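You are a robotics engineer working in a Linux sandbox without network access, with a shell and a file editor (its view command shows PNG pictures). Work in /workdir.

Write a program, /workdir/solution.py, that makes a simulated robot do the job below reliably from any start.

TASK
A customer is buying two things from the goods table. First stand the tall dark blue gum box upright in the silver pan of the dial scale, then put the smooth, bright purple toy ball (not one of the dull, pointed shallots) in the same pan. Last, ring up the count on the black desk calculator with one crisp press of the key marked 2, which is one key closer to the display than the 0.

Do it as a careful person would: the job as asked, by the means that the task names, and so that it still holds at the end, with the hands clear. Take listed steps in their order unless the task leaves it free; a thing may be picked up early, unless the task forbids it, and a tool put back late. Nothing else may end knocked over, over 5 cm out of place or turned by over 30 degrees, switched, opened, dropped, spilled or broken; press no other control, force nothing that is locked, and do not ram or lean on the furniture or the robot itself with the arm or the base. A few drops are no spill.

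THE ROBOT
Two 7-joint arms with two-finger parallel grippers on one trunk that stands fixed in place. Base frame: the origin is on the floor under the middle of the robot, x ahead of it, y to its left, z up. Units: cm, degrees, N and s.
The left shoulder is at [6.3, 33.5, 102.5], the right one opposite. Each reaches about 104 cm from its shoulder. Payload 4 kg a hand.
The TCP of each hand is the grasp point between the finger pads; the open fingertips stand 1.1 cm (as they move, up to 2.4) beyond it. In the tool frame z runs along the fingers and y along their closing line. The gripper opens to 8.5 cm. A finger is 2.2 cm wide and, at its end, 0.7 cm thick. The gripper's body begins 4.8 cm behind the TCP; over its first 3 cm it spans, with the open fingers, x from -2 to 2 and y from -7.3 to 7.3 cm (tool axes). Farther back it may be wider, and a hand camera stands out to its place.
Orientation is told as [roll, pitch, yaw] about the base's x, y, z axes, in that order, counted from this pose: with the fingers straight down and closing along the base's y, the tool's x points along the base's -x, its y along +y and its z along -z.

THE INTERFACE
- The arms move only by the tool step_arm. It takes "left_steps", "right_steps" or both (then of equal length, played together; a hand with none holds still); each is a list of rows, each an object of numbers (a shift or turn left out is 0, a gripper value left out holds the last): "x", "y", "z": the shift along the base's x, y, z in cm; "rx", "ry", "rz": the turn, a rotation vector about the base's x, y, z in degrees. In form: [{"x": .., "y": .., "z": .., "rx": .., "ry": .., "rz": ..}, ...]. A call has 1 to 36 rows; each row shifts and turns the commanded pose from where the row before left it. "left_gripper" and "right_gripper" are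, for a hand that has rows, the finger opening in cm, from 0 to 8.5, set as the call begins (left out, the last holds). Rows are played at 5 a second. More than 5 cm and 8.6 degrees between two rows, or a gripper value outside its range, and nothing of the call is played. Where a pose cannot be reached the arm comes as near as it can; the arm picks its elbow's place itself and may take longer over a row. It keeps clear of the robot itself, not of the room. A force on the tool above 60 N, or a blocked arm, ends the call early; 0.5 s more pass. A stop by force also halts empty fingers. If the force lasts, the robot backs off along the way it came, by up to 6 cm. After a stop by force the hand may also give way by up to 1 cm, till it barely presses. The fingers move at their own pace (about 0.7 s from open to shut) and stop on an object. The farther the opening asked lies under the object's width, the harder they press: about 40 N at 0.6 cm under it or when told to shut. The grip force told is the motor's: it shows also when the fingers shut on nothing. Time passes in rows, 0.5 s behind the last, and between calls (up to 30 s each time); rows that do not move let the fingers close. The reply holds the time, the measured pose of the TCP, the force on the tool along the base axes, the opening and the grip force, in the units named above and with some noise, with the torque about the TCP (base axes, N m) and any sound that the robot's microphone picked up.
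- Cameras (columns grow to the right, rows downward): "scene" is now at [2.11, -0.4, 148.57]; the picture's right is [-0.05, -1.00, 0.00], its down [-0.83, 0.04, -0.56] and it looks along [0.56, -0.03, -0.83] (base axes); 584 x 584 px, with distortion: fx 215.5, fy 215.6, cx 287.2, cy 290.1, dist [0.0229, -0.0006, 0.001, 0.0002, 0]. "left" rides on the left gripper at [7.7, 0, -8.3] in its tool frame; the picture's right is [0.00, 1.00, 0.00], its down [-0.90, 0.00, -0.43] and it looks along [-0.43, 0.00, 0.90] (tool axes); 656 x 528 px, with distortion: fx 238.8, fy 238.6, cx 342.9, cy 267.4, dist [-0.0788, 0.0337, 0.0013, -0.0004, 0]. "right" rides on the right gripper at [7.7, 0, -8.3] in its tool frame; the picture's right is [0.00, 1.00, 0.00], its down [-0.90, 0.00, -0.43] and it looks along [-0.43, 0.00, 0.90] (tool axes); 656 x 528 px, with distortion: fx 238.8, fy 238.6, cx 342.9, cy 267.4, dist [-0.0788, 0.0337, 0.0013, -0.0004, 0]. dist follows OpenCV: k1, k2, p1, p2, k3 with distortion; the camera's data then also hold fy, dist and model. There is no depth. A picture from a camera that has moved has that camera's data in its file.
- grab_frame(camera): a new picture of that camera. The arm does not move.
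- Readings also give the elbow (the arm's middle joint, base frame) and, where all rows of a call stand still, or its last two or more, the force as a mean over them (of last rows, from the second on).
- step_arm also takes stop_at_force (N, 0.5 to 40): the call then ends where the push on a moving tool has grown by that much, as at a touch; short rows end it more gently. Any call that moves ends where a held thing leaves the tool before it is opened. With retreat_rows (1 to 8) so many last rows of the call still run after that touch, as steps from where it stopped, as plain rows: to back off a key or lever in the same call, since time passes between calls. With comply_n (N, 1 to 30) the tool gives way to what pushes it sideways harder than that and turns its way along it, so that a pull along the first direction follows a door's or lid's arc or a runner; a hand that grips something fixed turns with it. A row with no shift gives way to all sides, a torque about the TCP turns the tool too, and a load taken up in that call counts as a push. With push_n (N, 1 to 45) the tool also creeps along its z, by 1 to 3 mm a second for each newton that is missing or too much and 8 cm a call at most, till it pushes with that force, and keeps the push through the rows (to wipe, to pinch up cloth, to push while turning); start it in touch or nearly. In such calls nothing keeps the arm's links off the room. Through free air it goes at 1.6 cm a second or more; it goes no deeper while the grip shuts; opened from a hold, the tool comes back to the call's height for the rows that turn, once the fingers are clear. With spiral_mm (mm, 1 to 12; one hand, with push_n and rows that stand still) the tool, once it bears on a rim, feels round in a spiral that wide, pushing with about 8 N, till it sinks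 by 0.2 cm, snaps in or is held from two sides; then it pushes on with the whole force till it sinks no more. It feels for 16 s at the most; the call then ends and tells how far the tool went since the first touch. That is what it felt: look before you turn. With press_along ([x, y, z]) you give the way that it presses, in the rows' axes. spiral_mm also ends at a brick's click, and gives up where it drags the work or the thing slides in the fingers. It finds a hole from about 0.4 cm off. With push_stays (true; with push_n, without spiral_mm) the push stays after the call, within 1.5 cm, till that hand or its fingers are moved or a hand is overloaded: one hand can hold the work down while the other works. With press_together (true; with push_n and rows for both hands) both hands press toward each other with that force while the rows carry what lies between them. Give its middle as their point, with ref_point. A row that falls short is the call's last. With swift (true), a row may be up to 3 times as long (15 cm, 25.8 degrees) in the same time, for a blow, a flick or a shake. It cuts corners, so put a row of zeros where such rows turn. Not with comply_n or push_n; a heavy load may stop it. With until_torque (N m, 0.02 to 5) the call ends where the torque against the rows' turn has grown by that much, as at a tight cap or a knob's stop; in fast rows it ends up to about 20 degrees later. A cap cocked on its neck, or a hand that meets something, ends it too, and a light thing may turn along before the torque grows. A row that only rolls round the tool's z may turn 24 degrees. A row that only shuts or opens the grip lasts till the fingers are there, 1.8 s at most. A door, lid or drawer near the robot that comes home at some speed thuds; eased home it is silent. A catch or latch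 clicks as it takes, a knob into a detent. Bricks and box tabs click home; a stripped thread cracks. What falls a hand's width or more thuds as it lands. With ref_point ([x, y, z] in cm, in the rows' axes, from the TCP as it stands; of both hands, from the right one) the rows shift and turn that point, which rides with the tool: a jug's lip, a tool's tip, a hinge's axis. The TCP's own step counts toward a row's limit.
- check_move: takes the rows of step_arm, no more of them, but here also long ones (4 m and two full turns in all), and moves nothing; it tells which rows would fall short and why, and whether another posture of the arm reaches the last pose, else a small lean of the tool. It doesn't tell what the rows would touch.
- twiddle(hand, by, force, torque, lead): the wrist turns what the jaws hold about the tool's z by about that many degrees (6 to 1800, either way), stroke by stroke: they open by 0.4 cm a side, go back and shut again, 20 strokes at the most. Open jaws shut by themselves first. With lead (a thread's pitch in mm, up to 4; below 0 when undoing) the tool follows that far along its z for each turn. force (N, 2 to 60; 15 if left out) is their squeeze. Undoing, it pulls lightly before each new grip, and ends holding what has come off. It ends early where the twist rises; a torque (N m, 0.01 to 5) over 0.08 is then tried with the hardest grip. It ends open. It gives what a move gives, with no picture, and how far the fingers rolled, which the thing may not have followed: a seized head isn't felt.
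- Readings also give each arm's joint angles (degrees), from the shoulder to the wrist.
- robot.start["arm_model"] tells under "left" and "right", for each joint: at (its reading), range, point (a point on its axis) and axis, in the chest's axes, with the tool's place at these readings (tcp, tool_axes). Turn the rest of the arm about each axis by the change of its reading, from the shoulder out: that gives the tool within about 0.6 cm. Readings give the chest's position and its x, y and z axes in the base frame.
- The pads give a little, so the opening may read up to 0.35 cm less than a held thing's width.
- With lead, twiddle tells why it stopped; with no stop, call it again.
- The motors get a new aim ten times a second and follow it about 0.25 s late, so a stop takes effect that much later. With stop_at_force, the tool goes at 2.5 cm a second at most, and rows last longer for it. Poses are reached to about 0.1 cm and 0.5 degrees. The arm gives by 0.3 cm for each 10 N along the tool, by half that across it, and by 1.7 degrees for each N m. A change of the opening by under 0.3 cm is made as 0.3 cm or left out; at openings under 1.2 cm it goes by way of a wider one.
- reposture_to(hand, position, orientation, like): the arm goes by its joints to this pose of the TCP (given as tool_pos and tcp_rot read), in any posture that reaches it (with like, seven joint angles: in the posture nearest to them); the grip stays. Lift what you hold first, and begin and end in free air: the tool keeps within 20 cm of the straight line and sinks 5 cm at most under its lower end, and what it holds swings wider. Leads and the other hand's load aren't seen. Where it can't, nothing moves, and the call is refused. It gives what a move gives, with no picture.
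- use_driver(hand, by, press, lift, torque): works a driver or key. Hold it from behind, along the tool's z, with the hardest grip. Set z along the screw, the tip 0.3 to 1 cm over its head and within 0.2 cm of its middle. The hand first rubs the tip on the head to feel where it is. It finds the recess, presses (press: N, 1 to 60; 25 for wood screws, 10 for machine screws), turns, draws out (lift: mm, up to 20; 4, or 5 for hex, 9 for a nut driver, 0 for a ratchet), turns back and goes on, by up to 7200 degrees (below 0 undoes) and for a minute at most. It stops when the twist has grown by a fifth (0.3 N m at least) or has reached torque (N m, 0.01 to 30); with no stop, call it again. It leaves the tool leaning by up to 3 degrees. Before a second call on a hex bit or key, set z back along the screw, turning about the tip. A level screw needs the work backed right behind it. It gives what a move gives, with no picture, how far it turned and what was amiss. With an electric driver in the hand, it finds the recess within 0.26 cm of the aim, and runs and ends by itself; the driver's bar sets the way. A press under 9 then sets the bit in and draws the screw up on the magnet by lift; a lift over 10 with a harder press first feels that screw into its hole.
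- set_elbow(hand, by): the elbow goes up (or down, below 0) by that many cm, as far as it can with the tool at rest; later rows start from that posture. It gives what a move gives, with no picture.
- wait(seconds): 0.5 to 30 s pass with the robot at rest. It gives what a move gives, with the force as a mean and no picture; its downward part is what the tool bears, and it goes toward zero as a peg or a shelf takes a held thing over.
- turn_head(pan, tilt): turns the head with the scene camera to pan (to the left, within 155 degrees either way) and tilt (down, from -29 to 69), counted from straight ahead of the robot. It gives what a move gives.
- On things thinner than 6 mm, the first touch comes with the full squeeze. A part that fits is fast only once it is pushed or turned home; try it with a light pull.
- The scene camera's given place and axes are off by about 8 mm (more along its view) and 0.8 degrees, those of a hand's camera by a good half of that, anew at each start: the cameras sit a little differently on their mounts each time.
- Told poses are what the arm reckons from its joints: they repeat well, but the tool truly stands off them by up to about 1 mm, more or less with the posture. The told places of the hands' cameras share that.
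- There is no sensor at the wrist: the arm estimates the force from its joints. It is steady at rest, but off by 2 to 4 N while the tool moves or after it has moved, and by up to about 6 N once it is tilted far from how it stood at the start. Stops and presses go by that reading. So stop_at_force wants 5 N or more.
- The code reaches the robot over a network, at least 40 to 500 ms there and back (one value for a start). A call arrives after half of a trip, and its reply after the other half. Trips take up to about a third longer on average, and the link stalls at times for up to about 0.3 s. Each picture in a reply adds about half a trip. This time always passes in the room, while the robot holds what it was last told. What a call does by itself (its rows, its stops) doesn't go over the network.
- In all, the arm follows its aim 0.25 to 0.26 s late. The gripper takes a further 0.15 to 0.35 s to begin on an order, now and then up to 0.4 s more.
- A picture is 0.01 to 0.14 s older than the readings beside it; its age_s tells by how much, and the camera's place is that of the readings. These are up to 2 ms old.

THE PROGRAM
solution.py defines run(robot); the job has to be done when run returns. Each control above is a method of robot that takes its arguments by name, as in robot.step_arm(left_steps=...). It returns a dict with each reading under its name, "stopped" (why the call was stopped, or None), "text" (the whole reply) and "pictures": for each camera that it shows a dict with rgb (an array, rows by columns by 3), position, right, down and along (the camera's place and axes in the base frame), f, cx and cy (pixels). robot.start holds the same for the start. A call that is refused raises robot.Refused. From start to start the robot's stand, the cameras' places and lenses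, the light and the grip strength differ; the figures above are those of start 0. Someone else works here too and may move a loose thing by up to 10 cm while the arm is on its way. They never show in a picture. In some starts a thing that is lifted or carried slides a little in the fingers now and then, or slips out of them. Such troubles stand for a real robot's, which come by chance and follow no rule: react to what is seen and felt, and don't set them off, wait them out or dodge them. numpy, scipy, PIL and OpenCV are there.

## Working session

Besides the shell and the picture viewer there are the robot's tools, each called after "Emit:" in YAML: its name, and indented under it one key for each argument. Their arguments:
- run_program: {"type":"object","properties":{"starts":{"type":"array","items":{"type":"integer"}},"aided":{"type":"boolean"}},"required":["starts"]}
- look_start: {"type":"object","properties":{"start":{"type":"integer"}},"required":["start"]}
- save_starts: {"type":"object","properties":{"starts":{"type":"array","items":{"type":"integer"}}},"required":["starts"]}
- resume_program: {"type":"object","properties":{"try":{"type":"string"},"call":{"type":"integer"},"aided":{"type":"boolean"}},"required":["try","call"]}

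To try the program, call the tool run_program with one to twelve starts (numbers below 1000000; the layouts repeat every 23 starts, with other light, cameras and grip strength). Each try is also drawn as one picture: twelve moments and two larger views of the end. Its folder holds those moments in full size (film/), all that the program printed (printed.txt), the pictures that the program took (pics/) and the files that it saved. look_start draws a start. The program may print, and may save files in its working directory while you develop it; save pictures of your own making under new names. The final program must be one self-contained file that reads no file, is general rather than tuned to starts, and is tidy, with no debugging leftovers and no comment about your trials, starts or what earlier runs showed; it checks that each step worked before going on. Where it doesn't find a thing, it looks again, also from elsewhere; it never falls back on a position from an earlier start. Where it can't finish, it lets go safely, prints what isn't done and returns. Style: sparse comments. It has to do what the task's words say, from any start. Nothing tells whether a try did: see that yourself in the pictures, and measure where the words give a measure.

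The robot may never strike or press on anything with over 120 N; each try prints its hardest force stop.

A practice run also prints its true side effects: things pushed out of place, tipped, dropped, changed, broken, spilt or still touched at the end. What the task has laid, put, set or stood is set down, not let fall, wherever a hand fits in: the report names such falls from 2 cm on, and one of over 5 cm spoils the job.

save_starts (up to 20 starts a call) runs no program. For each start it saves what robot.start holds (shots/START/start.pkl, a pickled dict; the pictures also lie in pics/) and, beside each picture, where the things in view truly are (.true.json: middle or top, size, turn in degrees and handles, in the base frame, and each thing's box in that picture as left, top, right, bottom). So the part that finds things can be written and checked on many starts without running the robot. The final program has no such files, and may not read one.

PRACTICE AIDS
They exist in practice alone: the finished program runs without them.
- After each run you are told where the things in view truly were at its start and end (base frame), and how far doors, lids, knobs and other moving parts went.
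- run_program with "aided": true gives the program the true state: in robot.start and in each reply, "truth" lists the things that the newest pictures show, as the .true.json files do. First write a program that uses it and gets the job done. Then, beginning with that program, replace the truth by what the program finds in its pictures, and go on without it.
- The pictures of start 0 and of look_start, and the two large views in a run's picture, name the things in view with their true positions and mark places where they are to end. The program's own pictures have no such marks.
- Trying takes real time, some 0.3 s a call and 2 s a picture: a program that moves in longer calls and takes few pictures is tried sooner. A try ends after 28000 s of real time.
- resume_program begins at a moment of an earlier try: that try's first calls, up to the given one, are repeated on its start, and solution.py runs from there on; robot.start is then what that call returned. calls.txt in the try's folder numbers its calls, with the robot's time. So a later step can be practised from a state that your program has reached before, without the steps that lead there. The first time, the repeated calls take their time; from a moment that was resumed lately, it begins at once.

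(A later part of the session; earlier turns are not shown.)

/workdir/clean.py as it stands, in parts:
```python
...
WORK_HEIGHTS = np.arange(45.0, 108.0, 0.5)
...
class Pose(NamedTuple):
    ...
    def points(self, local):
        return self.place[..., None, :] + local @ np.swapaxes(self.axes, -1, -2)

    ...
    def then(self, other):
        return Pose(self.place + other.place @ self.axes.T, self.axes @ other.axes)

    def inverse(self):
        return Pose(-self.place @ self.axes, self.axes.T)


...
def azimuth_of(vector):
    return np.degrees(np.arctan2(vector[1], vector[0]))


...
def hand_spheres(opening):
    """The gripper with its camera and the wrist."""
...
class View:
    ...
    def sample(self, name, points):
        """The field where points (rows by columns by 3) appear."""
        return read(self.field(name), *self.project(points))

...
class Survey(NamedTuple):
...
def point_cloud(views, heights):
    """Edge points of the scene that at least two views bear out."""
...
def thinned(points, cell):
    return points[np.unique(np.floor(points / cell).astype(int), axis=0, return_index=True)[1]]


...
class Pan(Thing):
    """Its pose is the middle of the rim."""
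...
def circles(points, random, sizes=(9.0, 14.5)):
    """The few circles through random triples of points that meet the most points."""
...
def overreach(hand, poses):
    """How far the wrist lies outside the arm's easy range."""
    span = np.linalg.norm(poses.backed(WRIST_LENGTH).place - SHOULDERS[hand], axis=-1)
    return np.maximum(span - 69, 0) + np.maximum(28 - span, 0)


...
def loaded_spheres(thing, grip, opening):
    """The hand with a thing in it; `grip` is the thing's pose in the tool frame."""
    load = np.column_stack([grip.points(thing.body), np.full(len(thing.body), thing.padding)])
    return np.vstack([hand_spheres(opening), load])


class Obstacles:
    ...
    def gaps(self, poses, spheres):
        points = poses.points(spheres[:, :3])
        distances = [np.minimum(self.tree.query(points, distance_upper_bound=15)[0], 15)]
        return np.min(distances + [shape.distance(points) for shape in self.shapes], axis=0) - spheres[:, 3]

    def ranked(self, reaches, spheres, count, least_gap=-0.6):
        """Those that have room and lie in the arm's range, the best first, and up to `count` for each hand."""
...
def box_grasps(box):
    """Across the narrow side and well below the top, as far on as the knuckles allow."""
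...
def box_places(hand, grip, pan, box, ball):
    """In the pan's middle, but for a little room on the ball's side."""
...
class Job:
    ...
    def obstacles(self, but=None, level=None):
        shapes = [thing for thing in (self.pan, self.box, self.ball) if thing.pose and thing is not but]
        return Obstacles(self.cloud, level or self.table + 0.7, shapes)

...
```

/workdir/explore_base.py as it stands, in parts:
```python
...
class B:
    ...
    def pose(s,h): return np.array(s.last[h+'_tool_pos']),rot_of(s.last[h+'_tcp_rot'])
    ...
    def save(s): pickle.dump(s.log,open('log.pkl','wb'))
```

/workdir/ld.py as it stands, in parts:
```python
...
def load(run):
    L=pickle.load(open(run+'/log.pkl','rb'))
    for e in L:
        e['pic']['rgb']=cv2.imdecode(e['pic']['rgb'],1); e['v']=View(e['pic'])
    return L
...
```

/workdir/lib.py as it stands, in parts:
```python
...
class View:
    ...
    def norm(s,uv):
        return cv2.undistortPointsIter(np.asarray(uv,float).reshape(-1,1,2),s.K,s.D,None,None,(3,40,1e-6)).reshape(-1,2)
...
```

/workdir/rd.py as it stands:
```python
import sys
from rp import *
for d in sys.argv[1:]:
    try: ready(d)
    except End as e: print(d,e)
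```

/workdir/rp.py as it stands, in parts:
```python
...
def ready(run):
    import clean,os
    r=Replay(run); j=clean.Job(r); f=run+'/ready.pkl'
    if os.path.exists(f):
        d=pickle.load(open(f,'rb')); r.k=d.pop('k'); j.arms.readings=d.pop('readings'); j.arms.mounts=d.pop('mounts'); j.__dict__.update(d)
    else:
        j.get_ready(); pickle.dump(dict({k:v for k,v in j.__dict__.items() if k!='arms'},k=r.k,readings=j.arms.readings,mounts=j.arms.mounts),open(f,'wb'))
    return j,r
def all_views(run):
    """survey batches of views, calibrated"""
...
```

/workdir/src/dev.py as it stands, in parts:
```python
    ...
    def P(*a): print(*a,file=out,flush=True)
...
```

Emit:
run_program:
  starts: [19,57,58,59,60,61,62,63]

```text
start 19: the program ran to its end; ended at 197 s after 112 calls; force stops 0; side effects: none; picture: runs/023_start19/film.png
truly, at the start (base frame, cm): mint gum box middle [79.0, -9.3, 69.7], turned -135.0 degrees; scale pan middle [69.1, -26.7, 89.7], turned -137.0 degrees; toy ball middle [53.7, -21.6, 63.2], turned -139.0 degrees; calculator two key middle [82.9, 11.3, 63.4], slid to -0.0 (shut 0.0, open 0.2); price card middle [69.1, -26.7, 87.4], its own corners [[69.1, -21.4, 87.3], [64.3, -29.0, 87.3], [69.0, -32.0, 87.3], [73.9, -24.4, 87.3]], 100% lying open
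truly, at the end (base frame, cm): mint gum box middle [69.5, -26.3, 95.6], turned -133.0 degrees; scale pan middle [69.1, -26.7, 89.6], turned -137.0 degrees; toy ball middle [64.3, -30.9, 89.0], turned -162.0 degrees; calculator two key middle [82.9, 11.3, 63.4], slid to -0.0 (shut 0.0, open 0.2); price card middle [69.0, -26.7, 87.3], its own corners [[69.1, -21.4, 87.3], [64.3, -29.0, 87.3], [69.0, -32.0, 87.3], [73.8, -24.4, 87.3]], 100% lying open; zero screw middle [75.4, -33.4, 78.4], turned to 0.0 degrees (shut -90.0, open 90.0)
truly, parts that move: calculator two key slides from 0 (shut) to 2 (open) mm: -0 at the start, -0 to -0 on the way, -0 at the end; scale needle turns from -60 (shut) to 420 (open) degrees: -0.1 at the start, -0.1 to 17.9 on the way, 11 at the end; calculator clear key slides from 0 (shut) to 2 (open) mm: -0 at the start, -0 to -0 on the way, -0 at the end; calculator one key slides from 0 (shut) to 2 (open) mm: -0 at the start, -0 to -0 on the way, -0 at the end; calculator zero key slides from 0 (shut) to 2 (open) mm: -0 at the start, -0 to -0 on the way, -0 at the end; calculator four key slides from 0 (shut) to 2 (open) mm: -0 at the start, -0 to -0 on the way, -0 at the end; calculator equals key slides from 0 (shut) to 2 (open) mm: -0 at the start, -0 to -0 on the way, -0 at the end; calculator plus key slides from 0 (shut) to 2 (open) mm: -0 at the start, -0 to -0 on the way, -0 at the end

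start 57: the program ran to its end; ended at 387 s after 193 calls; force stops 0; side effects: none; picture: runs/023_start57/film.png
truly, at the start (base frame, cm): mint gum box middle [82.5, -6.8, 69.7], turned -136.0 degrees; scale pan middle [72.1, -24.0, 89.7], turned -138.0 degrees; toy ball middle [56.8, -18.5, 63.2], turned -140.0 degrees; calculator two key middle [86.9, 13.6, 63.4], slid to -0.0 (shut 0.0, open 0.2)
truly, at the end (base frame, cm): mint gum box middle [82.5, -6.8, 69.7], turned -136.0 degrees; scale pan middle [72.1, -24.0, 89.7], turned -138.0 degrees; toy ball middle [56.8, -18.5, 63.2], turned -140.0 degrees; calculator two key middle [86.9, 13.6, 63.4], slid to -0.0 (shut 0.0, open 0.2); price card middle [72.1, -24.0, 87.4], its own corners [[72.3, -18.7, 87.3], [67.3, -26.2, 87.3], [71.9, -29.3, 87.3], [76.9, -21.9, 87.3]], 100% lying open
truly, parts that move: calculator two key slides from 0 (shut) to 2 (open) mm: -0 at the start, -0 to -0 on the way, -0 at the end; scale needle turns from -60 (shut) to 420 (open) degrees: -0.1 at the start, -0.1 to -0.1 on the way, -0.1 at the end; calculator clear key slides from 0 (shut) to 2 (open) mm: -0 at the start, -0 to -0 on the way, -0 at the end; calculator zero key slides from 0 (shut) to 2 (open) mm: -0 at the start, -0 to -0 on the way, -0 at the end
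Stopped: no hand has room and reach to bring the gum box to the pan. Not done: stand the gum box in the pan; put the toy ball in the pan; press the 2 once.

start 58: the program ran to its end; ended at 190 s after 112 calls; force stops 0; side effects: none; picture: runs/023_start58/film.png
truly, at the start (base frame, cm): mint gum box middle [84.5, 0.4, 69.7], turned -128.0 degrees; scale pan middle [76.5, -18.0, 89.7], turned -130.0 degrees; toy ball middle [60.6, -14.6, 63.2], turned -132.0 degrees; calculator two key middle [86.1, 21.3, 63.4], slid to -0.0 (shut 0.0, open 0.2)
truly, at the end (base frame, cm): mint gum box middle [77.0, -17.5, 95.6], turned -127.0 degrees; scale pan middle [76.5, -18.0, 89.6], turned -130.0 degrees; toy ball middle [72.9, -22.7, 89.0], turned -142.0 degrees; calculator two key middle [86.1, 21.3, 63.4], slid to -0.0 (shut 0.0, open 0.2); jug middle [64.4, -0.5, 71.4], turned -20.0 degrees
truly, parts that move: calculator two key slides from 0 (shut) to 2 (open) mm: -0 at the start, -0 to -0 on the way, -0 at the end; scale needle turns from -60 (shut) to 420 (open) degrees: -0.1 at the start, -0.1 to 16.4 on the way, 11 at the end; calculator clear key slides from 0 (shut) to 2 (open) mm: -0 at the start, -0 to -0 on the way, -0 at the end; calculator zero key slides from 0 (shut) to 2 (open) mm: -0 at the start, -0 to -0 on the way, -0 at the end; calculator plus key slides from 0 (shut) to 2 (open) mm: -0 at the start, -0 to -0 on the way, -0 at the end; calculator equals key slides from 0 (shut) to 2 (open) mm: -0 at the start, -0 to -0 on the way, -0 at the end; scale platform slides from -2 (shut) to 16 (open) mm: -0 at the start, -0 to -0 on the way, -0 at the end; ribbed bucket handle turns from 0 (shut) to 120 (open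) degrees: -0 at the start, -0 to -0 on the way, -0 at the end

start 59: the program ran to its end; ended at 302 s after 191 calls; force stops 0; side effects: none; picture: runs/023_start59/film.png
truly, at the start (base frame, cm): mint gum box middle [80.0, 4.5, 69.7], turned -125.0 degrees; scale pan middle [73.0, -14.3, 89.7], turned -127.0 degrees; toy ball middle [56.9, -11.8, 63.2], turned -129.0 degrees; calculator two key middle [80.5, 25.4, 63.4], slid to -0.0 (shut 0.0, open 0.2); price card middle [73.0, -14.3, 87.4], its own corners [[72.2, -9.1, 87.3], [68.6, -17.3, 87.3], [73.7, -19.6, 87.3], [77.3, -11.3, 87.3]], 100% lying open
truly, at the end (base frame, cm): mint gum box middle [80.0, 4.5, 69.7], turned -125.0 degrees; scale pan middle [73.0, -14.3, 89.7], turned -127.0 degrees; toy ball middle [56.9, -11.8, 63.2], turned -129.0 degrees; calculator two key middle [80.5, 25.4, 63.4], slid to -0.0 (shut 0.0, open 0.2); jug middle [59.9, 2.6, 71.4], turned -17.0 degrees; price card middle [73.0, -14.3, 87.4], its own corners [[72.2, -9.1, 87.3], [68.6, -17.3, 87.3], [73.7, -19.6, 87.3], [77.3, -11.3, 87.3]], 100% lying open
truly, parts that move: calculator two key slides from 0 (shut) to 2 (open) mm: -0 at the start, -0 to -0 on the way, -0 at the end; scale needle turns from -60 (shut) to 420 (open) degrees: -0.1 at the start, -0.1 to -0.1 on the way, -0.1 at the end; calculator zero key slides from 0 (shut) to 2 (open) mm: -0 at the start, -0 to -0 on the way, -0 at the end
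Stopped: no hand has room and reach to bring the gum box to the pan. Not done: stand the gum box in the pan; put the toy ball in the pan; press the 2 once.

start 60: the program ran to its end; ended at 308 s after 191 calls; force stops 0; side effects: none; picture: runs/023_start60/film.png
truly, at the start (base frame, cm): mint gum box middle [79.2, 0.3, 69.7], turned -131.0 degrees; scale pan middle [70.4, -17.7, 89.7], turned -133.0 degrees; toy ball middle [54.7, -13.7, 63.2], turned -135.0 degrees; calculator two key middle [81.6, 21.1, 63.4], slid to -0.0 (shut 0.0, open 0.2); price card middle [70.4, -17.7, 87.4], its own corners [[70.1, -12.4, 87.3], [65.8, -20.3, 87.3], [70.7, -23.0, 87.3], [75.0, -15.1, 87.3]], 100% lying open
truly, at the end (base frame, cm): mint gum box middle [79.2, 0.3, 69.7], turned -131.0 degrees; scale pan middle [70.4, -17.7, 89.7], turned -133.0 degrees; toy ball middle [54.7, -13.7, 63.2], turned -135.0 degrees; calculator two key middle [81.6, 21.1, 63.4], slid to -0.0 (shut 0.0, open 0.2); price card middle [70.4, -17.7, 87.4], its own corners [[70.1, -12.4, 87.3], [65.8, -20.3, 87.3], [70.7, -23.0, 87.3], [75.0, -15.1, 87.3]], 100% lying open; jug middle [59.0, 0.3, 71.4], turned -23.0 degrees
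truly, parts that move: calculator two key slides from 0 (shut) to 2 (open) mm: -0 at the start, -0 to -0 on the way, -0 at the end; scale needle turns from -60 (shut) to 420 (open) degrees: -0.1 at the start, -0.1 to -0.1 on the way, -0.1 at the end; calculator clear key slides from 0 (shut) to 2 (open) mm: -0 at the start, -0 to -0 on the way, -0 at the end; calculator zero key slides from 0 (shut) to 2 (open) mm: -0 at the start, -0 to -0 on the way, -0 at the end
Stopped: no hand has room and reach to bring the gum box to the pan. Not done: stand the gum box in the pan; put the toy ball in the pan; press the 2 once.

start 61: the program ran to its end; ended at 287 s after 191 calls; force stops 0; side effects: none; picture: runs/023_start61/film.png
truly, at the start (base frame, cm): mint gum box middle [76.5, 6.5, 69.7], turned -124.0 degrees; scale pan middle [69.9, -12.4, 89.7], turned -126.0 degrees; toy ball middle [53.8, -10.3, 63.2], turned -128.0 degrees; calculator two key middle [76.6, 27.5, 63.4], slid to -0.0 (shut 0.0, open 0.2); price card middle [69.9, -12.4, 87.4], its own corners [[69.0, -7.2, 87.3], [65.6, -15.6, 87.3], [70.8, -17.7, 87.3], [74.2, -9.3, 87.3]], 100% lying open; jug middle [56.5, 4.1, 71.4], turned -16.0 degrees
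truly, at the end (base frame, cm): mint gum box middle [76.5, 6.5, 69.7], turned -124.0 degrees; scale pan middle [69.9, -12.4, 89.7], turned -126.0 degrees; toy ball middle [53.8, -10.3, 63.2], turned -128.0 degrees; calculator two key middle [76.6, 27.5, 63.4], slid to -0.0 (shut 0.0, open 0.2); price card middle [69.9, -12.4, 87.4], its own corners [[69.0, -7.2, 87.3], [65.6, -15.6, 87.3], [70.8, -17.7, 87.3], [74.2, -9.3, 87.3]], 100% lying open; jug middle [56.5, 4.1, 71.4], turned -16.0 degrees; ribbed bucket lid middle [97.5, 13.8, 93.2], turned 67.0 degrees; ginger jar lid middle [83.3, -2.6, 81.6], turned -128.0 degrees; scale needle middle [63.1, -6.5, 74.3], turned to -0.1 degrees (shut -60.0, open 420.0)
truly, parts that move: calculator two key slides from 0 (shut) to 2 (open) mm: -0 at the start, -0 to -0 on the way, -0 at the end; scale needle turns from -60 (shut) to 420 (open) degrees: -0.1 at the start, -0.1 to -0.1 on the way, -0.1 at the end; ribbed bucket handle turns from 0 (shut) to 120 (open) degrees: -0 at the start, -0 to -0 on the way, -0 at the end; calculator plus key slides from 0 (shut) to 2 (open) mm: -0 at the start, -0 to -0 on the way, -0 at the end; calculator equals key slides from 0 (shut) to 2 (open) mm: -0 at the start, -0 to -0 on the way, -0 at the end
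Stopped: no hand has room and reach to bring the gum box to the pan. Not done: stand the gum box in the pan; put the toy ball in the pan; press the 2 once.

start 62: the program ran to its end; ended at 406 s after 255 calls; force stops 0; side effects: gum box was dropped, not set down; mint gum box was let fall 22 cm into its place; picture: runs/023_start62/film.png
truly, at the start (base frame, cm): mint gum box middle [80.5, -7.0, 69.7], turned -134.0 degrees; scale pan middle [70.6, -24.5, 89.7], turned -136.0 degrees; toy ball middle [55.2, -19.4, 63.2], turned -138.0 degrees; calculator two key middle [84.3, 13.6, 63.4], slid to -0.0 (shut 0.0, open 0.2)
truly, at the end (base frame, cm): mint gum box middle [76.0, -10.8, 70.7], turned -168.0 degrees; scale pan middle [70.5, -24.5, 89.7], turned -135.0 degrees; toy ball middle [55.2, -19.4, 63.2], turned -138.0 degrees; calculator two key middle [84.3, 13.6, 63.4], slid to -0.0 (shut 0.0, open 0.2); price card middle [70.5, -24.5, 87.4], its own corners [[70.4, -19.2, 87.3], [65.7, -26.9, 87.4], [70.5, -29.8, 87.4], [75.2, -22.1, 87.3]], 100% lying open
truly, parts that move: calculator two key slides from 0 (shut) to 2 (open) mm: -0 at the start, -0 to -0 on the way, -0 at the end; scale needle turns from -60 (shut) to 420 (open) degrees: -0.1 at the start, -0.1 to -0 on the way, -0 at the end; calculator clear key slides from 0 (shut) to 2 (open) mm: -0 at the start, -0 to -0 on the way, -0 at the end; calculator zero key slides from 0 (shut) to 2 (open) mm: -0 at the start, -0 to -0 on the way, -0 at the end; calculator one key slides from 0 (shut) to 2 (open) mm: -0 at the start, -0 to -0 on the way, -0 at the end; calculator plus key slides from 0 (shut) to 2 (open) mm: -0 at the start, -0 to -0 on the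 way, -0 at the end; calculator equals key slides from 0 (shut) to 2 (open) mm: -0 at the start, -0 to -0 on the way, -0 at the end; scale platform slides from -2 (shut) to 16 (open) mm: -0 at the start, -0 to -0 on the way, -0 at the end
Stopped: no hand has room and reach to bring the gum box to the pan. Not done: stand the gum box in the pan; put the toy ball in the pan; press the 2 once.

start 63: the program ran to its end; ended at 370 s after 194 calls; force stops 0; side effects: none; picture: runs/023_start63/film.png
truly, at the start (base frame, cm): mint gum box middle [80.4, 1.7, 69.7], turned -126.0 degrees; scale pan middle [73.0, -17.0, 89.7], turned -128.0 degrees; toy ball middle [57.1, -14.2, 63.2], turned -130.0 degrees; calculator two key middle [81.2, 22.6, 63.4], slid to -0.0 (shut 0.0, open 0.2)
truly, at the end (base frame, cm): mint gum box middle [80.4, 1.7, 69.7], turned -126.0 degrees; scale pan middle [73.0, -17.0, 89.7], turned -128.0 degrees; toy ball middle [57.1, -14.2, 63.2], turned -130.0 degrees; calculator two key middle [81.2, 22.6, 63.4], slid to -0.0 (shut 0.0, open 0.2); jug middle [60.3, 0.1, 71.4], turned -18.0 degrees
truly, parts that move: calculator two key slides from 0 (shut) to 2 (open) mm: -0 at the start, -0 to -0 on the way, -0 at the end; scale needle turns from -60 (shut) to 420 (open) degrees: -0.1 at the start, -0.1 to -0.1 on the way, -0.1 at the end; calculator clear key slides from 0 (shut) to 2 (open) mm: -0 at the start, -0 to -0 on the way, -0 at the end; calculator zero key slides from 0 (shut) to 2 (open) mm: -0 at the start, -0 to -0 on the way, -0 at the end
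Stopped: no hand has room and reach to bring the gum box to the pan. Not done: stand the gum box in the pan; put the toy ball in the pan; press the 2 once.
```

```bash
cd /workdir && python sm.py 023
```

```text
start19 LOC Pan.57 Pan.57 Pan.51 Pan.51 Bal.42 D0 click D2
start57 LOC [none] [none] [none] [none] [none] [none] [none] [none] <S no hand has room and reach to bring the gum box to the pan> LOC [none] [none] [none] [none] [none] [none] [none] [none] <S no hand has room and reach to bring the gum box to the pan> LOC [none] [none] [none] [none] [none] [none] [none] [none] <S no hand has room and reach to bring the gum box to the pan> LOC [none] [none] [none] [none] [none] [none] [none] [none] <S no hand has room and reach to bring the gum box to the pan> LOC [none] [none] [none] [none] [none] [none] [none] [none] <S no hand has room and reach to bring the gum box to the pan>
   >> Stopped: no hand has room and reach to bring the gum box to the pan. Not done: stand the gum box in the pan; put the toy ball in the pan; press the 2 once.
start58 LOC Pan.58 Pan.58 Pan.50 Pan.50 Bal.46 D0 click D2
start59 LOC [none] [none] [none] [none] [none] [none] [none] [none] <S no hand has room and reach to bring the gum box to the pan> LOC [none] [none] [none] [none] [none] [none] [none] [none] <S no hand has room and reach to bring the gum box to the pan> LOC [none] [none] [none] [none] [none] [none] [none] [none] <S no hand has room and reach to bring the gum box to the pan> LOC [none] [none] [none] [none] [none] [none] [none] [none] <S no hand has room and reach to bring the gum box to the pan> LOC [none] [none] [none] [none] [none] [none] [none] [none] <S no hand has room and reach to bring the gum box to the pan>
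   >> Stopped: no hand has room and reach to bring the gum box to the pan. Not done: stand the gum box in the pan; put the toy ball in the pan; press the 2 once.
start60 LOC [none] [none] [none] [none] [none] [none] [none] [none] <S no hand has room and reach to bring the gum box to the pan> LOC [none] [none] [none] [none] [none] [none] [none] [none] <S no hand has room and reach to bring the gum box to the pan> LOC [none] [none] [none] [none] [none] [none] [none] [none] <S no hand has room and reach to bring the gum box to the pan> LOC [none] [none] [none] [none] [none] [none] [none] [none] <S no hand has room and reach to bring the gum box to the pan> LOC [none] [none] [none] [none] [none] [none] [none] [none] <S no hand has room and reach to bring the gum box to the pan>
   >> Stopped: no hand has room and reach to bring the gum box to the pan. Not done: stand the gum box in the pan; put the toy ball in the pan; press the 2 once.
start61 LOC [none] [none] [none] [none] [none] [none] [none] [none] <S no hand has room and reach to bring the gum box to the pan> LOC [none] [none] [none] [none] [none] [none] [none] [none] <S no hand has room and reach to bring the gum box to the pan> LOC [none] [none] [none] [none] [none] [none] [none] [none] <S no hand has room and reach to bring the gum box to the pan> LOC [none] [none] [none] [none] [none] [none] [none] [none] <S no hand has room and reach to bring the gum box to the pan> LOC [none] <S no hand has room and reach to bring the gum box to the pan>
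   >> Stopped: no hand has room and reach to bring the gum box to the pan. Not done: stand the gum box in the pan; put the toy ball in the pan; press the 2 once.
start62 LOC [none] [none] [none] [none] [none] [none] [none] [none] Box.22 A:Box.37 <S cannot see how the gum box sits in the fingers> LOC [none] [none] [none] [none] [none] [none] [none] [none] Box.34 Box.15 A:Box.26 <S cannot see how the gum box sits in the fingers> <S the right arm did not reach its pose> <S the right arm did not reach its pose> thud LOC [none] [none] [none] [none] [none] [none] [none] [none] <S no hand has room and reach to bring the gum box to the pan> LOC [none] [none] [none] [none] [none] [none] [none] [none] short short short short short short short short short short short short short short short short short short short short short short short short <S no hand has room and reach to bring the gum box to the pan> LOC [none] [none] [none] [none] [none] [none] [none] [none] <S no hand has room and reach to bring the gum box to the pan>
   >> Stopped: no hand has room and reach to bring the gum box to the pan. Not done: stand the gum box in the pan; put the toy ball in the pan; press the 2 once.
start63 LOC [none] [none] [none] [none] [none] [none] [none] [none] <S no hand has room and reach to bring the gum box to the pan> LOC [none] [none] [none] [none] [none] [none] [none] [none] <S no hand has room and reach to bring the gum box to the pan> LOC [none] [none] [none] [none] [none] [none] [none] [none] <S no hand has room and reach to bring the gum box to the pan> LOC [none] [none] [none] [none] [none] [none] [none] [none] <S no hand has room and reach to bring the gum box to the pan> LOC [none] [none] [none] [none] [none] [none] [none] [none] <S no hand has room and reach to bring the gum box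 to the pan>
   >> Stopped: no hand has room and reach to bring the gum box to the pan. Not done: stand the gum box in the pan; put the toy ball in the pan; press the 2 once.
```

```bash
cd /workdir && export OMP_NUM_THREADS=1 OPENBLAS_NUM_THREADS=1 && (python rd.py runs/023_start57 runs/023_start59 runs/023_start60 & python rd.py runs/023_start61 runs/023_start62 runs/023_start63; wait); cat > t11.py <<'E'
from rp import *
from clean import *
for s in (57,59,60,61,62,63):
    j,r=ready('runs/023_start%d'%s); ob=j.obstacles(but=j.box)
    g=ob.ranked(box_grasps(j.box),hand_spheres(7),8)[0]; grip=g.pose.inverse().then(j.box.pose); sp=loaded_spheres(j.box,grip,7)
    q=list(box_places('left',grip,j.pan,j.box,j.ball))[4]; G=ob.gaps(q.pose,sp); k=G.argmin(); P=q.pose.points(sp[:,:3])[k]
    hi=j.cloud[j.cloud[:,2]>96]
    print(s,g.hand,G.min().round(2),sp[k].round(1),P.round(1),ob.tree.data[ob.tree.query(P)[1]].round(1),overreach('left',q.pose).round(1),'high',len(hi),thinned(hi,8).round().astype(int).tolist()[:6])
E
python t11.py; grep -n "^R 54\|^R 9 [1-9]\|^F Box\|^S\|reach" runs/023_start62/out.txt | cut -c1-200 | head -18
```

```text
57 left 0.0 [-6.4 -2.4 10.2  0. ] [ 75.  -70.1  64.3] [ 88.5 -66.9  64.6] 26.9 high 0 []
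59 left 0.0 [-6.2 -2.4 11.7  0. ] [ 87.1 -61.3  63.6] [ 96.7 -53.   63.9] 24.7 high 0 []
60 left 0.0 [-4.8 -2.4 12.5  0. ] [ 80.5 -64.   64.5] [ 90.5 -59.4  64.3] 22.6 high 0 []
61 left 0.0 [-4.8 -2.4 12.5  0. ] [ 83.8 -58.   64.5] [ 93.6 -49.6  64.6] 20.8 high 0 []
62 left 0.0 [-4.8 -2.4 12.5  0. ] [ 76.4 -71.7  64.2] [ 87.7 -68.2  64.4] 26.4 high 0 []
63 left 0.0 [-4.8 -2.4 12.5  0. ] [ 85.9 -63.1  64.2] [ 96.3 -57.   64.2] 25.9 high 0 []
26:R 54 11 ('left', '[77.9 -4.5 72.6]', 'az -44 tilt 56', '[-0.7 0.7 8.5]', 'gap 0.32')
35:R 9 3 ('right', '[ 69.2 -68.1 78.2]', 'az -44 tilt 56', '[0. 0. 4.]', 'gap 0.00')
38:F Box 1 1.19 [80.3 -6.8 69.9] tilt 0
40:F Box 1 0.80 [80.3 -6.9 69.9] tilt 0
41:F Box 2 1.00 [80.3 -6.9 69.7] tilt 0
45:F Box 2 0.22 [ 72.8 -9.7 105.7] tilt 2
47:S cannot see how the gum box sits in the fingers
68:R 54 16 ('left', '[77.6 -4.4 72.7]', 'az -44 tilt 56', '[-0.7 0.7 8.5]', 'gap 0.18')
77:R 9 3 ('right', '[ 69. -68.3 77.1]', 'az -44 tilt 56', '[0. 0. 4.]', 'gap 0.00')
80:F Box 1 1.23 [80. -6.8 69.9] tilt 0
82:F Box 1 0.83 [80.1 -6.8 69.9] tilt 0
83:F Box 2 1.03 [80.1 -6.8 69.8] tilt 0
87:F Box 2 0.34 [ 74.1 -9.8 104.1] tilt 4
90:F Box 2 0.15 [ 71.4 -70.6 78.8] tilt 2
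92:S cannot see how the gum box sits in the fingers
95:  m r 18 [73.4 -4.6 98.8] [  41   62   -8   41   67   84 -103] 4.74 13.7 t 221.7  right hand out of reach, approached as far as the arm can: row 5 (row 5: the arm would meet the other arm; short by
96:S the right arm did not reach its pose
97:  m r 36 [73.4 -4.6 98.9] [  41   62   -8   41   67   84 -103] 4.74 13.9 t 222.6  right hand out of reach, approached as far as the arm can: row 2 (row 2: the arm would meet the other arm; short by
```

```bash
cd /workdir && export OMP_NUM_THREADS=1 OPENBLAS_NUM_THREADS=1 && cat >> rp.py <<'E'
def survey_of(run,k=0):
    import clean,os
    V=[v for v in all_views(run)[k] if v.pose.place[2]>clean.WORK_HEIGHTS[-1]]; f=run+'/cloud%d.npy'%k
    if not os.path.exists(f): np.save(f,clean.point_cloud(V,clean.WORK_HEIGHTS))
    return clean.Survey(V,np.load(f))
E
cat > t12.py <<'E'
from rp import *
from clean import *
for run in sys.argv[1:]:
    S=survey_of('runs/'+run); cloud=S.cloud; rnd=np.random.default_rng(0); C=[]
    for height in WORK_HEIGHTS:
        layer=thinned(cloud[np.abs(cloud[:,2]-height)<0.6],0.5)
        for middle,radius in circles(layer[:,:2],rnd) if len(layer)>40 else ():
            away=np.linalg.norm(cloud[:,:2]-middle,axis=1); rim=cloud[(np.abs(away-radius)<0.4)&(np.abs(cloud[:,2]-height)<0.6)]
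            floor=cloud[(away<0.4*radius)&(np.abs(height-5-cloud[:,2])<3),2]; under=(away<radius+1)&(np.abs(height-17-cloud[:,2])<8)
            C.append((len(np.unique(azimuth_of((rim[:,:2]-middle).T)//5))/72,np.r_[middle,height],radius,len(floor),under.sum()))
    C.sort(key=lambda c:-c[0]); K=[]
    for c in C:
        if len(K)<3 and all(np.linalg.norm(c[1]-k[1])>6 for k in K):
            K.append(c); P=c[1]+np.linspace(.3,.85,5)[:,None,None]*c[2]*Pan.ring
            t=np.array([v.sample('tone',P) for v in S.views])**2; sat=(t.max(-1)-t.min(-1))/(t.max(-1)+10)
            print(run[4:],'%.2f'%c[0],c[1].round(),'r %.1f'%c[2],c[3:],'sat %.2f'%np.nanmedian(sat))
E
python t12.py 023_start57 023_start59 023_start60 > a.txt & python t12.py 023_start61 023_start62 023_start19 > b.txt; wait; cat a.txt b.txt | sed 's/np.int64//'
```

```text
start57 0.90 [ 38. -29.  56.] r 11.5 (0, (0)) sat 0.14
start57 0.67 [ 73. -70.  66.] r 14.4 (30, (310)) sat 0.54
start57 0.56 [82.  5. 63.] r 11.1 (0, (33)) sat 0.29
start59 0.93 [ 41. -24.  58.] r 10.4 (0, (0)) sat 0.18
start59 0.69 [ 83. -57.  66.] r 14.1 (8, (221)) sat 0.36
start59 0.64 [ 73. -14.  92.] r 11.9 (1160, (1208)) sat 0.31
start60 0.90 [ 37. -26.  56.] r 11.8 (0, (0)) sat 0.13
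start60 0.74 [ 75. -63.  66.] r 14.2 (11, (156)) sat 0.44
start60 0.62 [80. 14. 63.] r 11.6 (1, (0)) sat 0.23
start61 0.90 [ 39. -25.  56.] r 11.0 (0, (0)) sat 0.21
start61 0.69 [72. 20. 63.] r 9.2 (0, (0)) sat 0.37
start61 0.69 [ 79. -57.  67.] r 14.5 (16, (172)) sat 0.51
start62 0.93 [ 38. -31.  57.] r 11.1 (0, (0)) sat 0.15
start62 0.68 [ 73. -70.  66.] r 13.1 (6, (153)) sat 0.49
start62 0.65 [79.  4. 63.] r 9.6 (0, (2)) sat 0.26
start19 0.93 [ 36. -32.  58.] r 10.5 (0, (0)) sat 0.16
start19 0.68 [78.  3. 62.] r 10.9 (0, (14)) sat 0.25
start19 0.62 [ 69. -27.  92.] r 11.8 (1438, (1054)) sat 0.28
```

```bash
cd /workdir && wc -l src/*.py && cat mk.sh && cat src/p0.py src/p1.py
```

```text
   65 src/dev.py
   24 src/fault.py
  155 src/p0.py
  184 src/p1.py
  297 src/p2.py
  210 src/p3.py
  309 src/p4.py
 1244 total
cd /workdir; cat src/p0.py src/p1.py src/p2.py src/p3.py src/p4.py > clean.py
if [ "$1" = final ]; then cp clean.py solution.py; else cat clean.py src/dev.py > solution.py; fi
python -c "import solution" && wc -l clean.py
"""Stand the gum box in the scale pan, lay the toy ball beside it, then press 2 on the calculator.

The hand cameras calibrate themselves on a survey of the table, which also gives a stereo map of
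all that is in the way. Things are located by fitting their outlines to the pictures.
Units: cm, degrees and N, in the base frame.
"""
from contextlib import suppress
from copy import copy
from dataclasses import dataclass
from functools import cached_property
from itertools import combinations, cycle, islice, product
from typing import NamedTuple

import cv2
import numpy as np
from scipy.optimize import least_squares
from scipy.spatial import cKDTree
from scipy.spatial.transform import Rotation

BOX_HALF = np.array([4.25, 2.4, 8.25])
BALL_RADIUS = 1.7
KEY_PITCH = np.array([2.83, 2.89])
KEY_HALF = 1.22
KEY_CROWN = 0.25  # a key's top above its outline
KEY_DEPTHS = (0.9, 1.2, 1.5)  # the key's travel and the give of the arm, for each attempt
DISPLAY_MIDDLE = np.array([1.41, 9.5, 0.0])  # from key 2; y runs toward the display
WORK_HEIGHTS = np.arange(45.0, 108.0, 0.5)

HANDS = ("left", "right")
SHOULDERS = {"left": np.array([6.3, 33.5, 102.5]), "right": np.array([6.3, -33.5, 102.5])}
WRIST_LENGTH = 31.0
CAMERA_PLACE = np.array([7.7, 0.0, -8.3])
EASY_POSTURE = [0, 30, 0, 90, 0, 50, 0]
WIDE_OPEN = 8.5
SQUEEZE = 0.38  # cm under a thing's width: it holds, and doesn't crush a carton

# Tool poses as x, y, z, azimuth, tilt and roll. The half rolls bring the cameras on top.
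HALF_ROLLS = {"left": (38, 30, 112, 0, 5, -90), "right": (44, -28, 112, 0, 5, 90)}
RESTS = {"left": (58, 20, 110, 0, 15), "right": (48, -48, 109, 0, 15)}
VIEWPOINTS = {
    "right": [(46, -36, 106, 15, 22), (42, -27, 110, 5, 10), (42, -16, 106, 10, 20), (56, -6, 108, 20, 30),
              (60, -24, 108, 5, 22), (51, -29, 110, 5, 12)],
    "left": [(39, 10, 112, -15, 10), (46, 4, 108, -25, 22), (62, -4, 108, -30, 32), (72, 14, 106, -15, 30),
             (58, 28, 108, -5, 25)],
}
SURVEY_SHIFTS = [(0, 0, 0), (-2, -5, 1), (1, 4, 2)]
RETRIES = 4

UP = np.array([0.0, 0.0, 1.0])
TOOL_DOWN = np.diag([-1.0, 1.0, -1.0])


class Unfinished(Exception):
    """The job cannot go on."""


class Setback(Unfinished):
    """This attempt has failed, but another may succeed."""


# ---------------------------------------------------------------- geometry

class Pose(NamedTuple):
    """A place and its axes (as columns), or a batch of them."""
    place: np.ndarray
    axes: np.ndarray

    def points(self, local):
        return self.place[..., None, :] + local @ np.swapaxes(self.axes, -1, -2)

    def local(self, points):
        return (points - self.place[..., None, :]) @ self.axes

    def shifted(self, by):
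        return Pose(self.place + by, self.axes)

    def backed(self, by):
        return self.shifted(-by * self.axes[..., 2])

    def then(self, other):
        return Pose(self.place + other.place @ self.axes.T, self.axes @ other.axes)

    def inverse(self):
        return Pose(-self.place @ self.axes, self.axes.T)


def unit(vectors):
    return vectors / np.linalg.norm(vectors, axis=-1, keepdims=True)


def turn(rotation_vector):
    return Rotation.from_rotvec(rotation_vector, degrees=True).as_matrix()


def heading(azimuth):
    angle = np.radians(azimuth)
    return np.stack([np.cos(angle), np.sin(angle), np.zeros_like(angle)], -1)


def azimuth_of(vector):
    return np.degrees(np.arctan2(vector[1], vector[0]))


def leaning(azimuth, tilt, roll=180):
    """Tool axes with the fingers `tilt` off straight down toward `azimuth`; the camera is on top."""
    return turn(azimuth * UP) @ turn([0, -tilt, 0]) @ TOOL_DOWN @ turn(roll * UP)


def tool_pose(x, y, z, *angles):
    return Pose(np.array([x, y, z], float), leaning(*angles))


def batch(poses):
    return Pose(*map(np.array, zip(*poses)))


def difference(start, goal):
    """The shift and the rotation vector that lead from one pose to the other."""
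    return goal.place - start.place, Rotation.from_matrix(goal.axes @ start.axes.T).as_rotvec(degrees=True)


def apart(one, two):
    return np.linalg.norm(one.place - two.place)


def nudged(pose, change):
    """The pose after shifts and turns (six numbers, or rows of them) in its own axes."""
    return pose.then(Pose(change[..., :3], turn(change[..., 3:])))


def fingertip_reach(opening):
    return np.sqrt(5.7 ** 2 - (opening / 2 - 0.6) ** 2) - 3.28


def gripper_spheres(opening):
    """Rows of x, y, z and radius in the tool frame."""
    tip, pad, knee = fingertip_reach(opening), opening / 2, 5.4 + 0.1 * opening
    quarter = [(0.8, pad + 0.33, tip - back, 0.35) for back in (0.33, 0.8, 1.75, 2.2)]
    quarter += [(0, pad + 0.33, tip - 0.33, 0.35), (0.5, pad + 0.62, tip - 1.3, 0.63),
                (0.5, pad + 0.65, tip - 2.6, 0.65), (0.75, pad + 2.2, tip - 4.3, 0.8), (1.2, pad + 0.9, tip - 4.2, 0.75),
                (0.6, (pad + 2.2 + knee) / 2, (tip - 11.5) / 2, 0.85), (0.6, knee, -7.2, 0.9), (0.6, 4.2, -7.8, 0.9),
                (1.3, (pad + 1.9) / 2, (tip - 11.8) / 2, 0.7), (1, 1, -6, 1.2), (0, 2, -8.3, 2.2)]
    return np.unique([(i * x, j * y, z, r) for x, y, z, r in quarter for i in (1, -1) for j in (1, -1)], axis=0)


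def hand_spheres(opening):
    """The gripper with its camera and the wrist."""
    half = [(2.4, 0, -11.2, 1.6), (-2.4, 0, -11.2, 1.6), (0, 2.4, -11.2, 1.6), (-4.2, 0.7, -9, 1.25),
            (-4.2, 0.7, -11, 1.25), (8.5, 0, -9.7, 2.0), (5.5, 0, -11.5, 0.9), (7, 1.1, -14.7, 1.6),
            (7, 3.2, -14.7, 1.6), (4.5, 2.7, -14.7, 1.6), (0, 0, -12.5, 4.0), (0, 0, -16, 4.1), (0, 0, -20, 4.2),
            (0, 0, -24, 4.6), (0, 0, -28, 5.0), (0, 0, -32, 5.5)]
    wrist = np.unique([(x, j * y, z, r) for x, y, z, r in half for j in (1, -1)], axis=0)
    return np.vstack([gripper_spheres(opening), wrist])


# ---------------------------------------------------------------- pictures

def ramp(values, low, high):
    return np.clip((values - low) / (high - low), 0, 1)


def colour_field(rgb, name):
    """How well each pixel fits the named colour, from 0 to 1."""
    red, green, blue = cv2.split(rgb)
    total = red + green + blue + 15
    bluish = (blue - red) / total
    if name == "dark blue":
        return ramp(bluish, -0.12, 0.16) * ramp((red + 2) / (blue + 2), 0.22, 0.42) * ramp(total, 520, 220)
    if name == "purple":
        purplish = (np.minimum(red, blue) - green) / (total + 100)
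        return ramp(purplish, 0.0, 0.11) * ramp(bluish, -0.08, 0.08) * ramp(bluish, 0.45, 0.3)
    if name == "green":
        return ramp((green - np.maximum(red, blue)) / total, 0.0, 0.07)
    if name == "orange":
        return ramp(-bluish, 0.2, 0.4) * ramp((green - blue) / total, 0.05, 0.14)
    return np.log(total) / np.log(780)


class View:
    """An undistorted picture from a hand camera."""

    def __init__(self, hand, picture, tool, opening):
        self.hand, self.tool, self.opening = hand, tool, opening
        self.focal = np.array([picture["f"], picture.get("fy", picture["f"])])
        self.centre = np.array([picture["cx"], picture["cy"]])
        lens = np.array([[self.focal[0], 0, self.centre[0]], [0, self.focal[1], self.centre[1]], [0, 0, 1]])
        self.rgb = cv2.undistort(picture["rgb"], lens, np.array(picture.get("dist", np.zeros(5)), float))
        axes = np.column_stack([picture["right"], picture["down"], picture["along"]])
        self.told = Pose(np.array(picture["position"], float), Rotation.from_matrix(axes).as_matrix())
        self.correct(np.zeros(6))

    def correct(self, mount_error):
        self.pose = nudged(self.told, mount_error)
        self.fields = {}
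        self.free = np.zeros(self.rgb.shape[:2], np.uint8)
        self.free[8:-8, 12:-12] = 1
        spheres = gripper_spheres(self.opening)
        centres = self.tool.points(spheres[:, :3])
        radii = self.focal[0] * (spheres[:, 3] + 0.45) / self.pose.local(centres)[:, 2]
        for u, v, radius in zip(*self.project(centres), radii):
            cv2.circle(self.free, (int(u), int(v)), int(radius), 0, -1)
        self.free[int(self.centre[1] + 0.65 * self.focal[1]):] = 0

    def project(self, points):
        x, y, z = np.moveaxis((points - self.pose.place) @ self.pose.axes, -1, 0)
        z = np.maximum(z, 0.01)
        return self.centre[0] + self.focal[0] * x / z, self.centre[1] + self.focal[1] * y / z

    def sights(self, pixels):
        """Directions through pixels, in the camera's axes."""
        flat = (pixels - self.centre) / self.focal
        return np.concatenate([flat, np.ones_like(flat[..., :1])], -1)

    def rays(self, pixels):
        return self.sights(pixels) @ self.pose.axes.T

    def masked(self, image):
        image[self.free == 0] = np.nan
        return image

    def field(self, name):
        """A colour field, or the smoothed picture for "tone"; NaN where the gripper hides the scene."""
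        if name not in self.fields:
            rgb = cv2.GaussianBlur(self.rgb.astype(np.float32), (0, 0), 0.9)
            self.fields[name] = self.masked(np.sqrt(rgb) if name == "tone" else np.float32(colour_field(rgb, name)))
        return self.fields[name]

    def sample(self, name, points):
        """The field where points (rows by columns by 3) appear."""
        return read(self.field(name), *self.project(points))

    @cached_property
    def features(self):
        grey = cv2.cvtColor(self.rgb, cv2.COLOR_RGB2GRAY) / 255
        sift = cv2.SIFT_create(1200, contrastThreshold=0.015, enable_precise_upscale=True)
        keys, marks = sift.detectAndCompute(np.uint8(255 * grey ** 0.7), self.free)
        if len(keys) < 2:
            return np.zeros((2, 3)), np.zeros((2, 128))
        return self.sights(np.array([key.pt for key in keys])), np.sqrt(marks / marks.sum(1, keepdims=True))


def read(image, u, v):
    return cv2.remap(image, np.float32(u), np.float32(v), cv2.INTER_LINEAR, borderValue=(np.nan,) * 3)


def matched_features(views):
    pairs = []
    for first, second in combinations(views, 2):
        likeness = first.features[1] @ second.features[1].T
        match = likeness.argmax(1)
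        rival, best = np.partition(likeness, -2, axis=1)[:, -2:].T
        good = (likeness.argmax(0)[match] == np.arange(len(match))) & (1 - best < 0.6 * (1 - rival))
        if good.sum() >= 8 and np.linalg.norm(first.told.place - second.told.place) > 5:
            pairs.append((first, first.features[0][good], second, second.features[0][match[good]]))
    return pairs


def mount_errors(views, pairs, expected, firmness):
    """Each camera's shift and turn on its mount: those that make the rays of matched features meet."""
    def misses(errors):
        poses = {view: nudged(view.told, errors.reshape(2, 6)[HANDS.index(view.hand)]) for view in views}
        pixels = [np.tile(firmness * (errors.reshape(2, 6) - expected), 20).ravel()]
        for first, a, second, b in pairs:
            one, two = poses[first], poses[second]
            essential = one.axes.T @ np.cross(np.eye(3), one.place - two.place) @ two.axes
            lines = np.hstack([(a @ essential)[:, :2], (b @ essential.T)[:, :2]])
            pixels.append(first.focal[0] * np.sum(a @ essential * b, 1) / np.linalg.norm(lines, axis=1))
        return np.concatenate(pixels)

    errors = expected.ravel()
    for tolerance in (3.0, 1.0, 0.4):
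        errors = least_squares(misses, errors, loss="cauchy", f_scale=tolerance).x
    for view in views:
        view.correct(errors.reshape(2, 6)[HANDS.index(view.hand)])
    return errors.reshape(2, 6)


def edge_pixels(view, count=8000):
    tone = view.field("tone")
    across, down = (np.nan_to_num(np.abs(cv2.Sobel(tone, -1, *order)).sum(2)) for order in ((1, 0), (0, 1)))
    strength = np.hypot(across, down) * cv2.erode(view.free, np.ones((9, 9), np.uint8))
    crest = [(strength >= np.roll(strength, 1, axis)) & (strength > np.roll(strength, -1, axis)) for axis in (1, 0)]
    rows, columns = np.nonzero(np.where(across > down, *crest))
    keep = (columns + rows // 2) % 2 == 0
    pixels = np.column_stack([columns, rows])[keep]
    pixels = pixels[unit(view.rays(pixels))[:, 2] < -0.3]
    return pixels[np.argsort(-strength[pixels[:, 1], pixels[:, 0]])[:count]]


def edge_points(view, others, heights):
    """The view's edges in space: each at the height where its patch agrees best with the other views."""
    def normalised(patches):
        patches = patches.reshape(len(patches), -1)
        level = patches @ averaging
        patches = patches - np.tile(level, 9)
        return patches / np.sqrt(np.einsum("ij,ij->i", patches, patches) + 0.3)[:, None], level

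    averaging = np.tile(np.eye(3, dtype=np.float32), (9, 1)) / 9
    pixels = edge_pixels(view)[:, None] + np.array(list(product((-2, 0, 2), repeat=2)))
    patch, level = normalised(view.field("tone")[pixels[..., 1], pixels[..., 0]])
    rays = view.rays(pixels)
    rays /= rays[..., 2:]
    agreement = np.zeros((len(others), len(heights), len(pixels)), np.float32)
    for other, scores in zip(others, agreement):
        origin = np.float32((view.pose.place - other.pose.place) @ other.pose.axes)[:, None, None]
        slope = np.float32(np.moveaxis(rays @ other.pose.axes, -1, 0)).copy()
        (fx, fy), (cx, cy) = np.float32(other.focal), np.float32(other.centre)
        for k, height in enumerate(heights):
            x, y, z = origin + slope * np.float32(height - view.pose.place[2])
            z = np.maximum(z, 0.01)
            seen, seen_level = normalised(read(other.field("tone"), cx + fx * x / z, cy + fy * y / z))
            scores[k] = np.einsum("ij,ij->i", patch, seen) - 0.05 * np.abs(level - seen_level).sum(1)
    scores = np.sort(np.nan_to_num(agreement, copy=False), axis=0)[-3:].mean(0)
    peak = np.clip(scores.argmax(0), 1, len(heights) - 2)
    below, best, above = (scores[peak + k, np.arange(len(peak))] for k in (-1, 0, 1))
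    between = (above - below) / np.maximum(4 * best - 2 * (above + below), 1e-6)
    found = heights[peak] + between * (heights[1] - heights[0])
    rival = np.where(np.abs(heights[:, None] - found) > 2.5, scores, 0).max(0)
    sure = (best > 0.7) & (best > rival + 0.05) & (best >= np.maximum(below, above))
    return (view.pose.place + rays[:, 4] * (found - view.pose.place[2])[:, None])[sure]


class Survey(NamedTuple):
    views: list
    cloud: np.ndarray


def point_cloud(views, heights):
    """Edge points of the scene that at least two views bear out."""
    def neighbours(view):
        others = [other for other in views if np.linalg.norm(other.pose.place - view.pose.place) > 3]
        return sorted(others, key=lambda other: np.linalg.norm(other.pose.place - view.pose.place))[:5]

    clouds = [edge_points(view, neighbours(view), heights) for view in views]
    points = np.vstack(clouds)
    witnesses = sum(np.isfinite(cKDTree(cloud).query(points, distance_upper_bound=0.8)[0]) for cloud in clouds)
    return points[witnesses >= 2]
```

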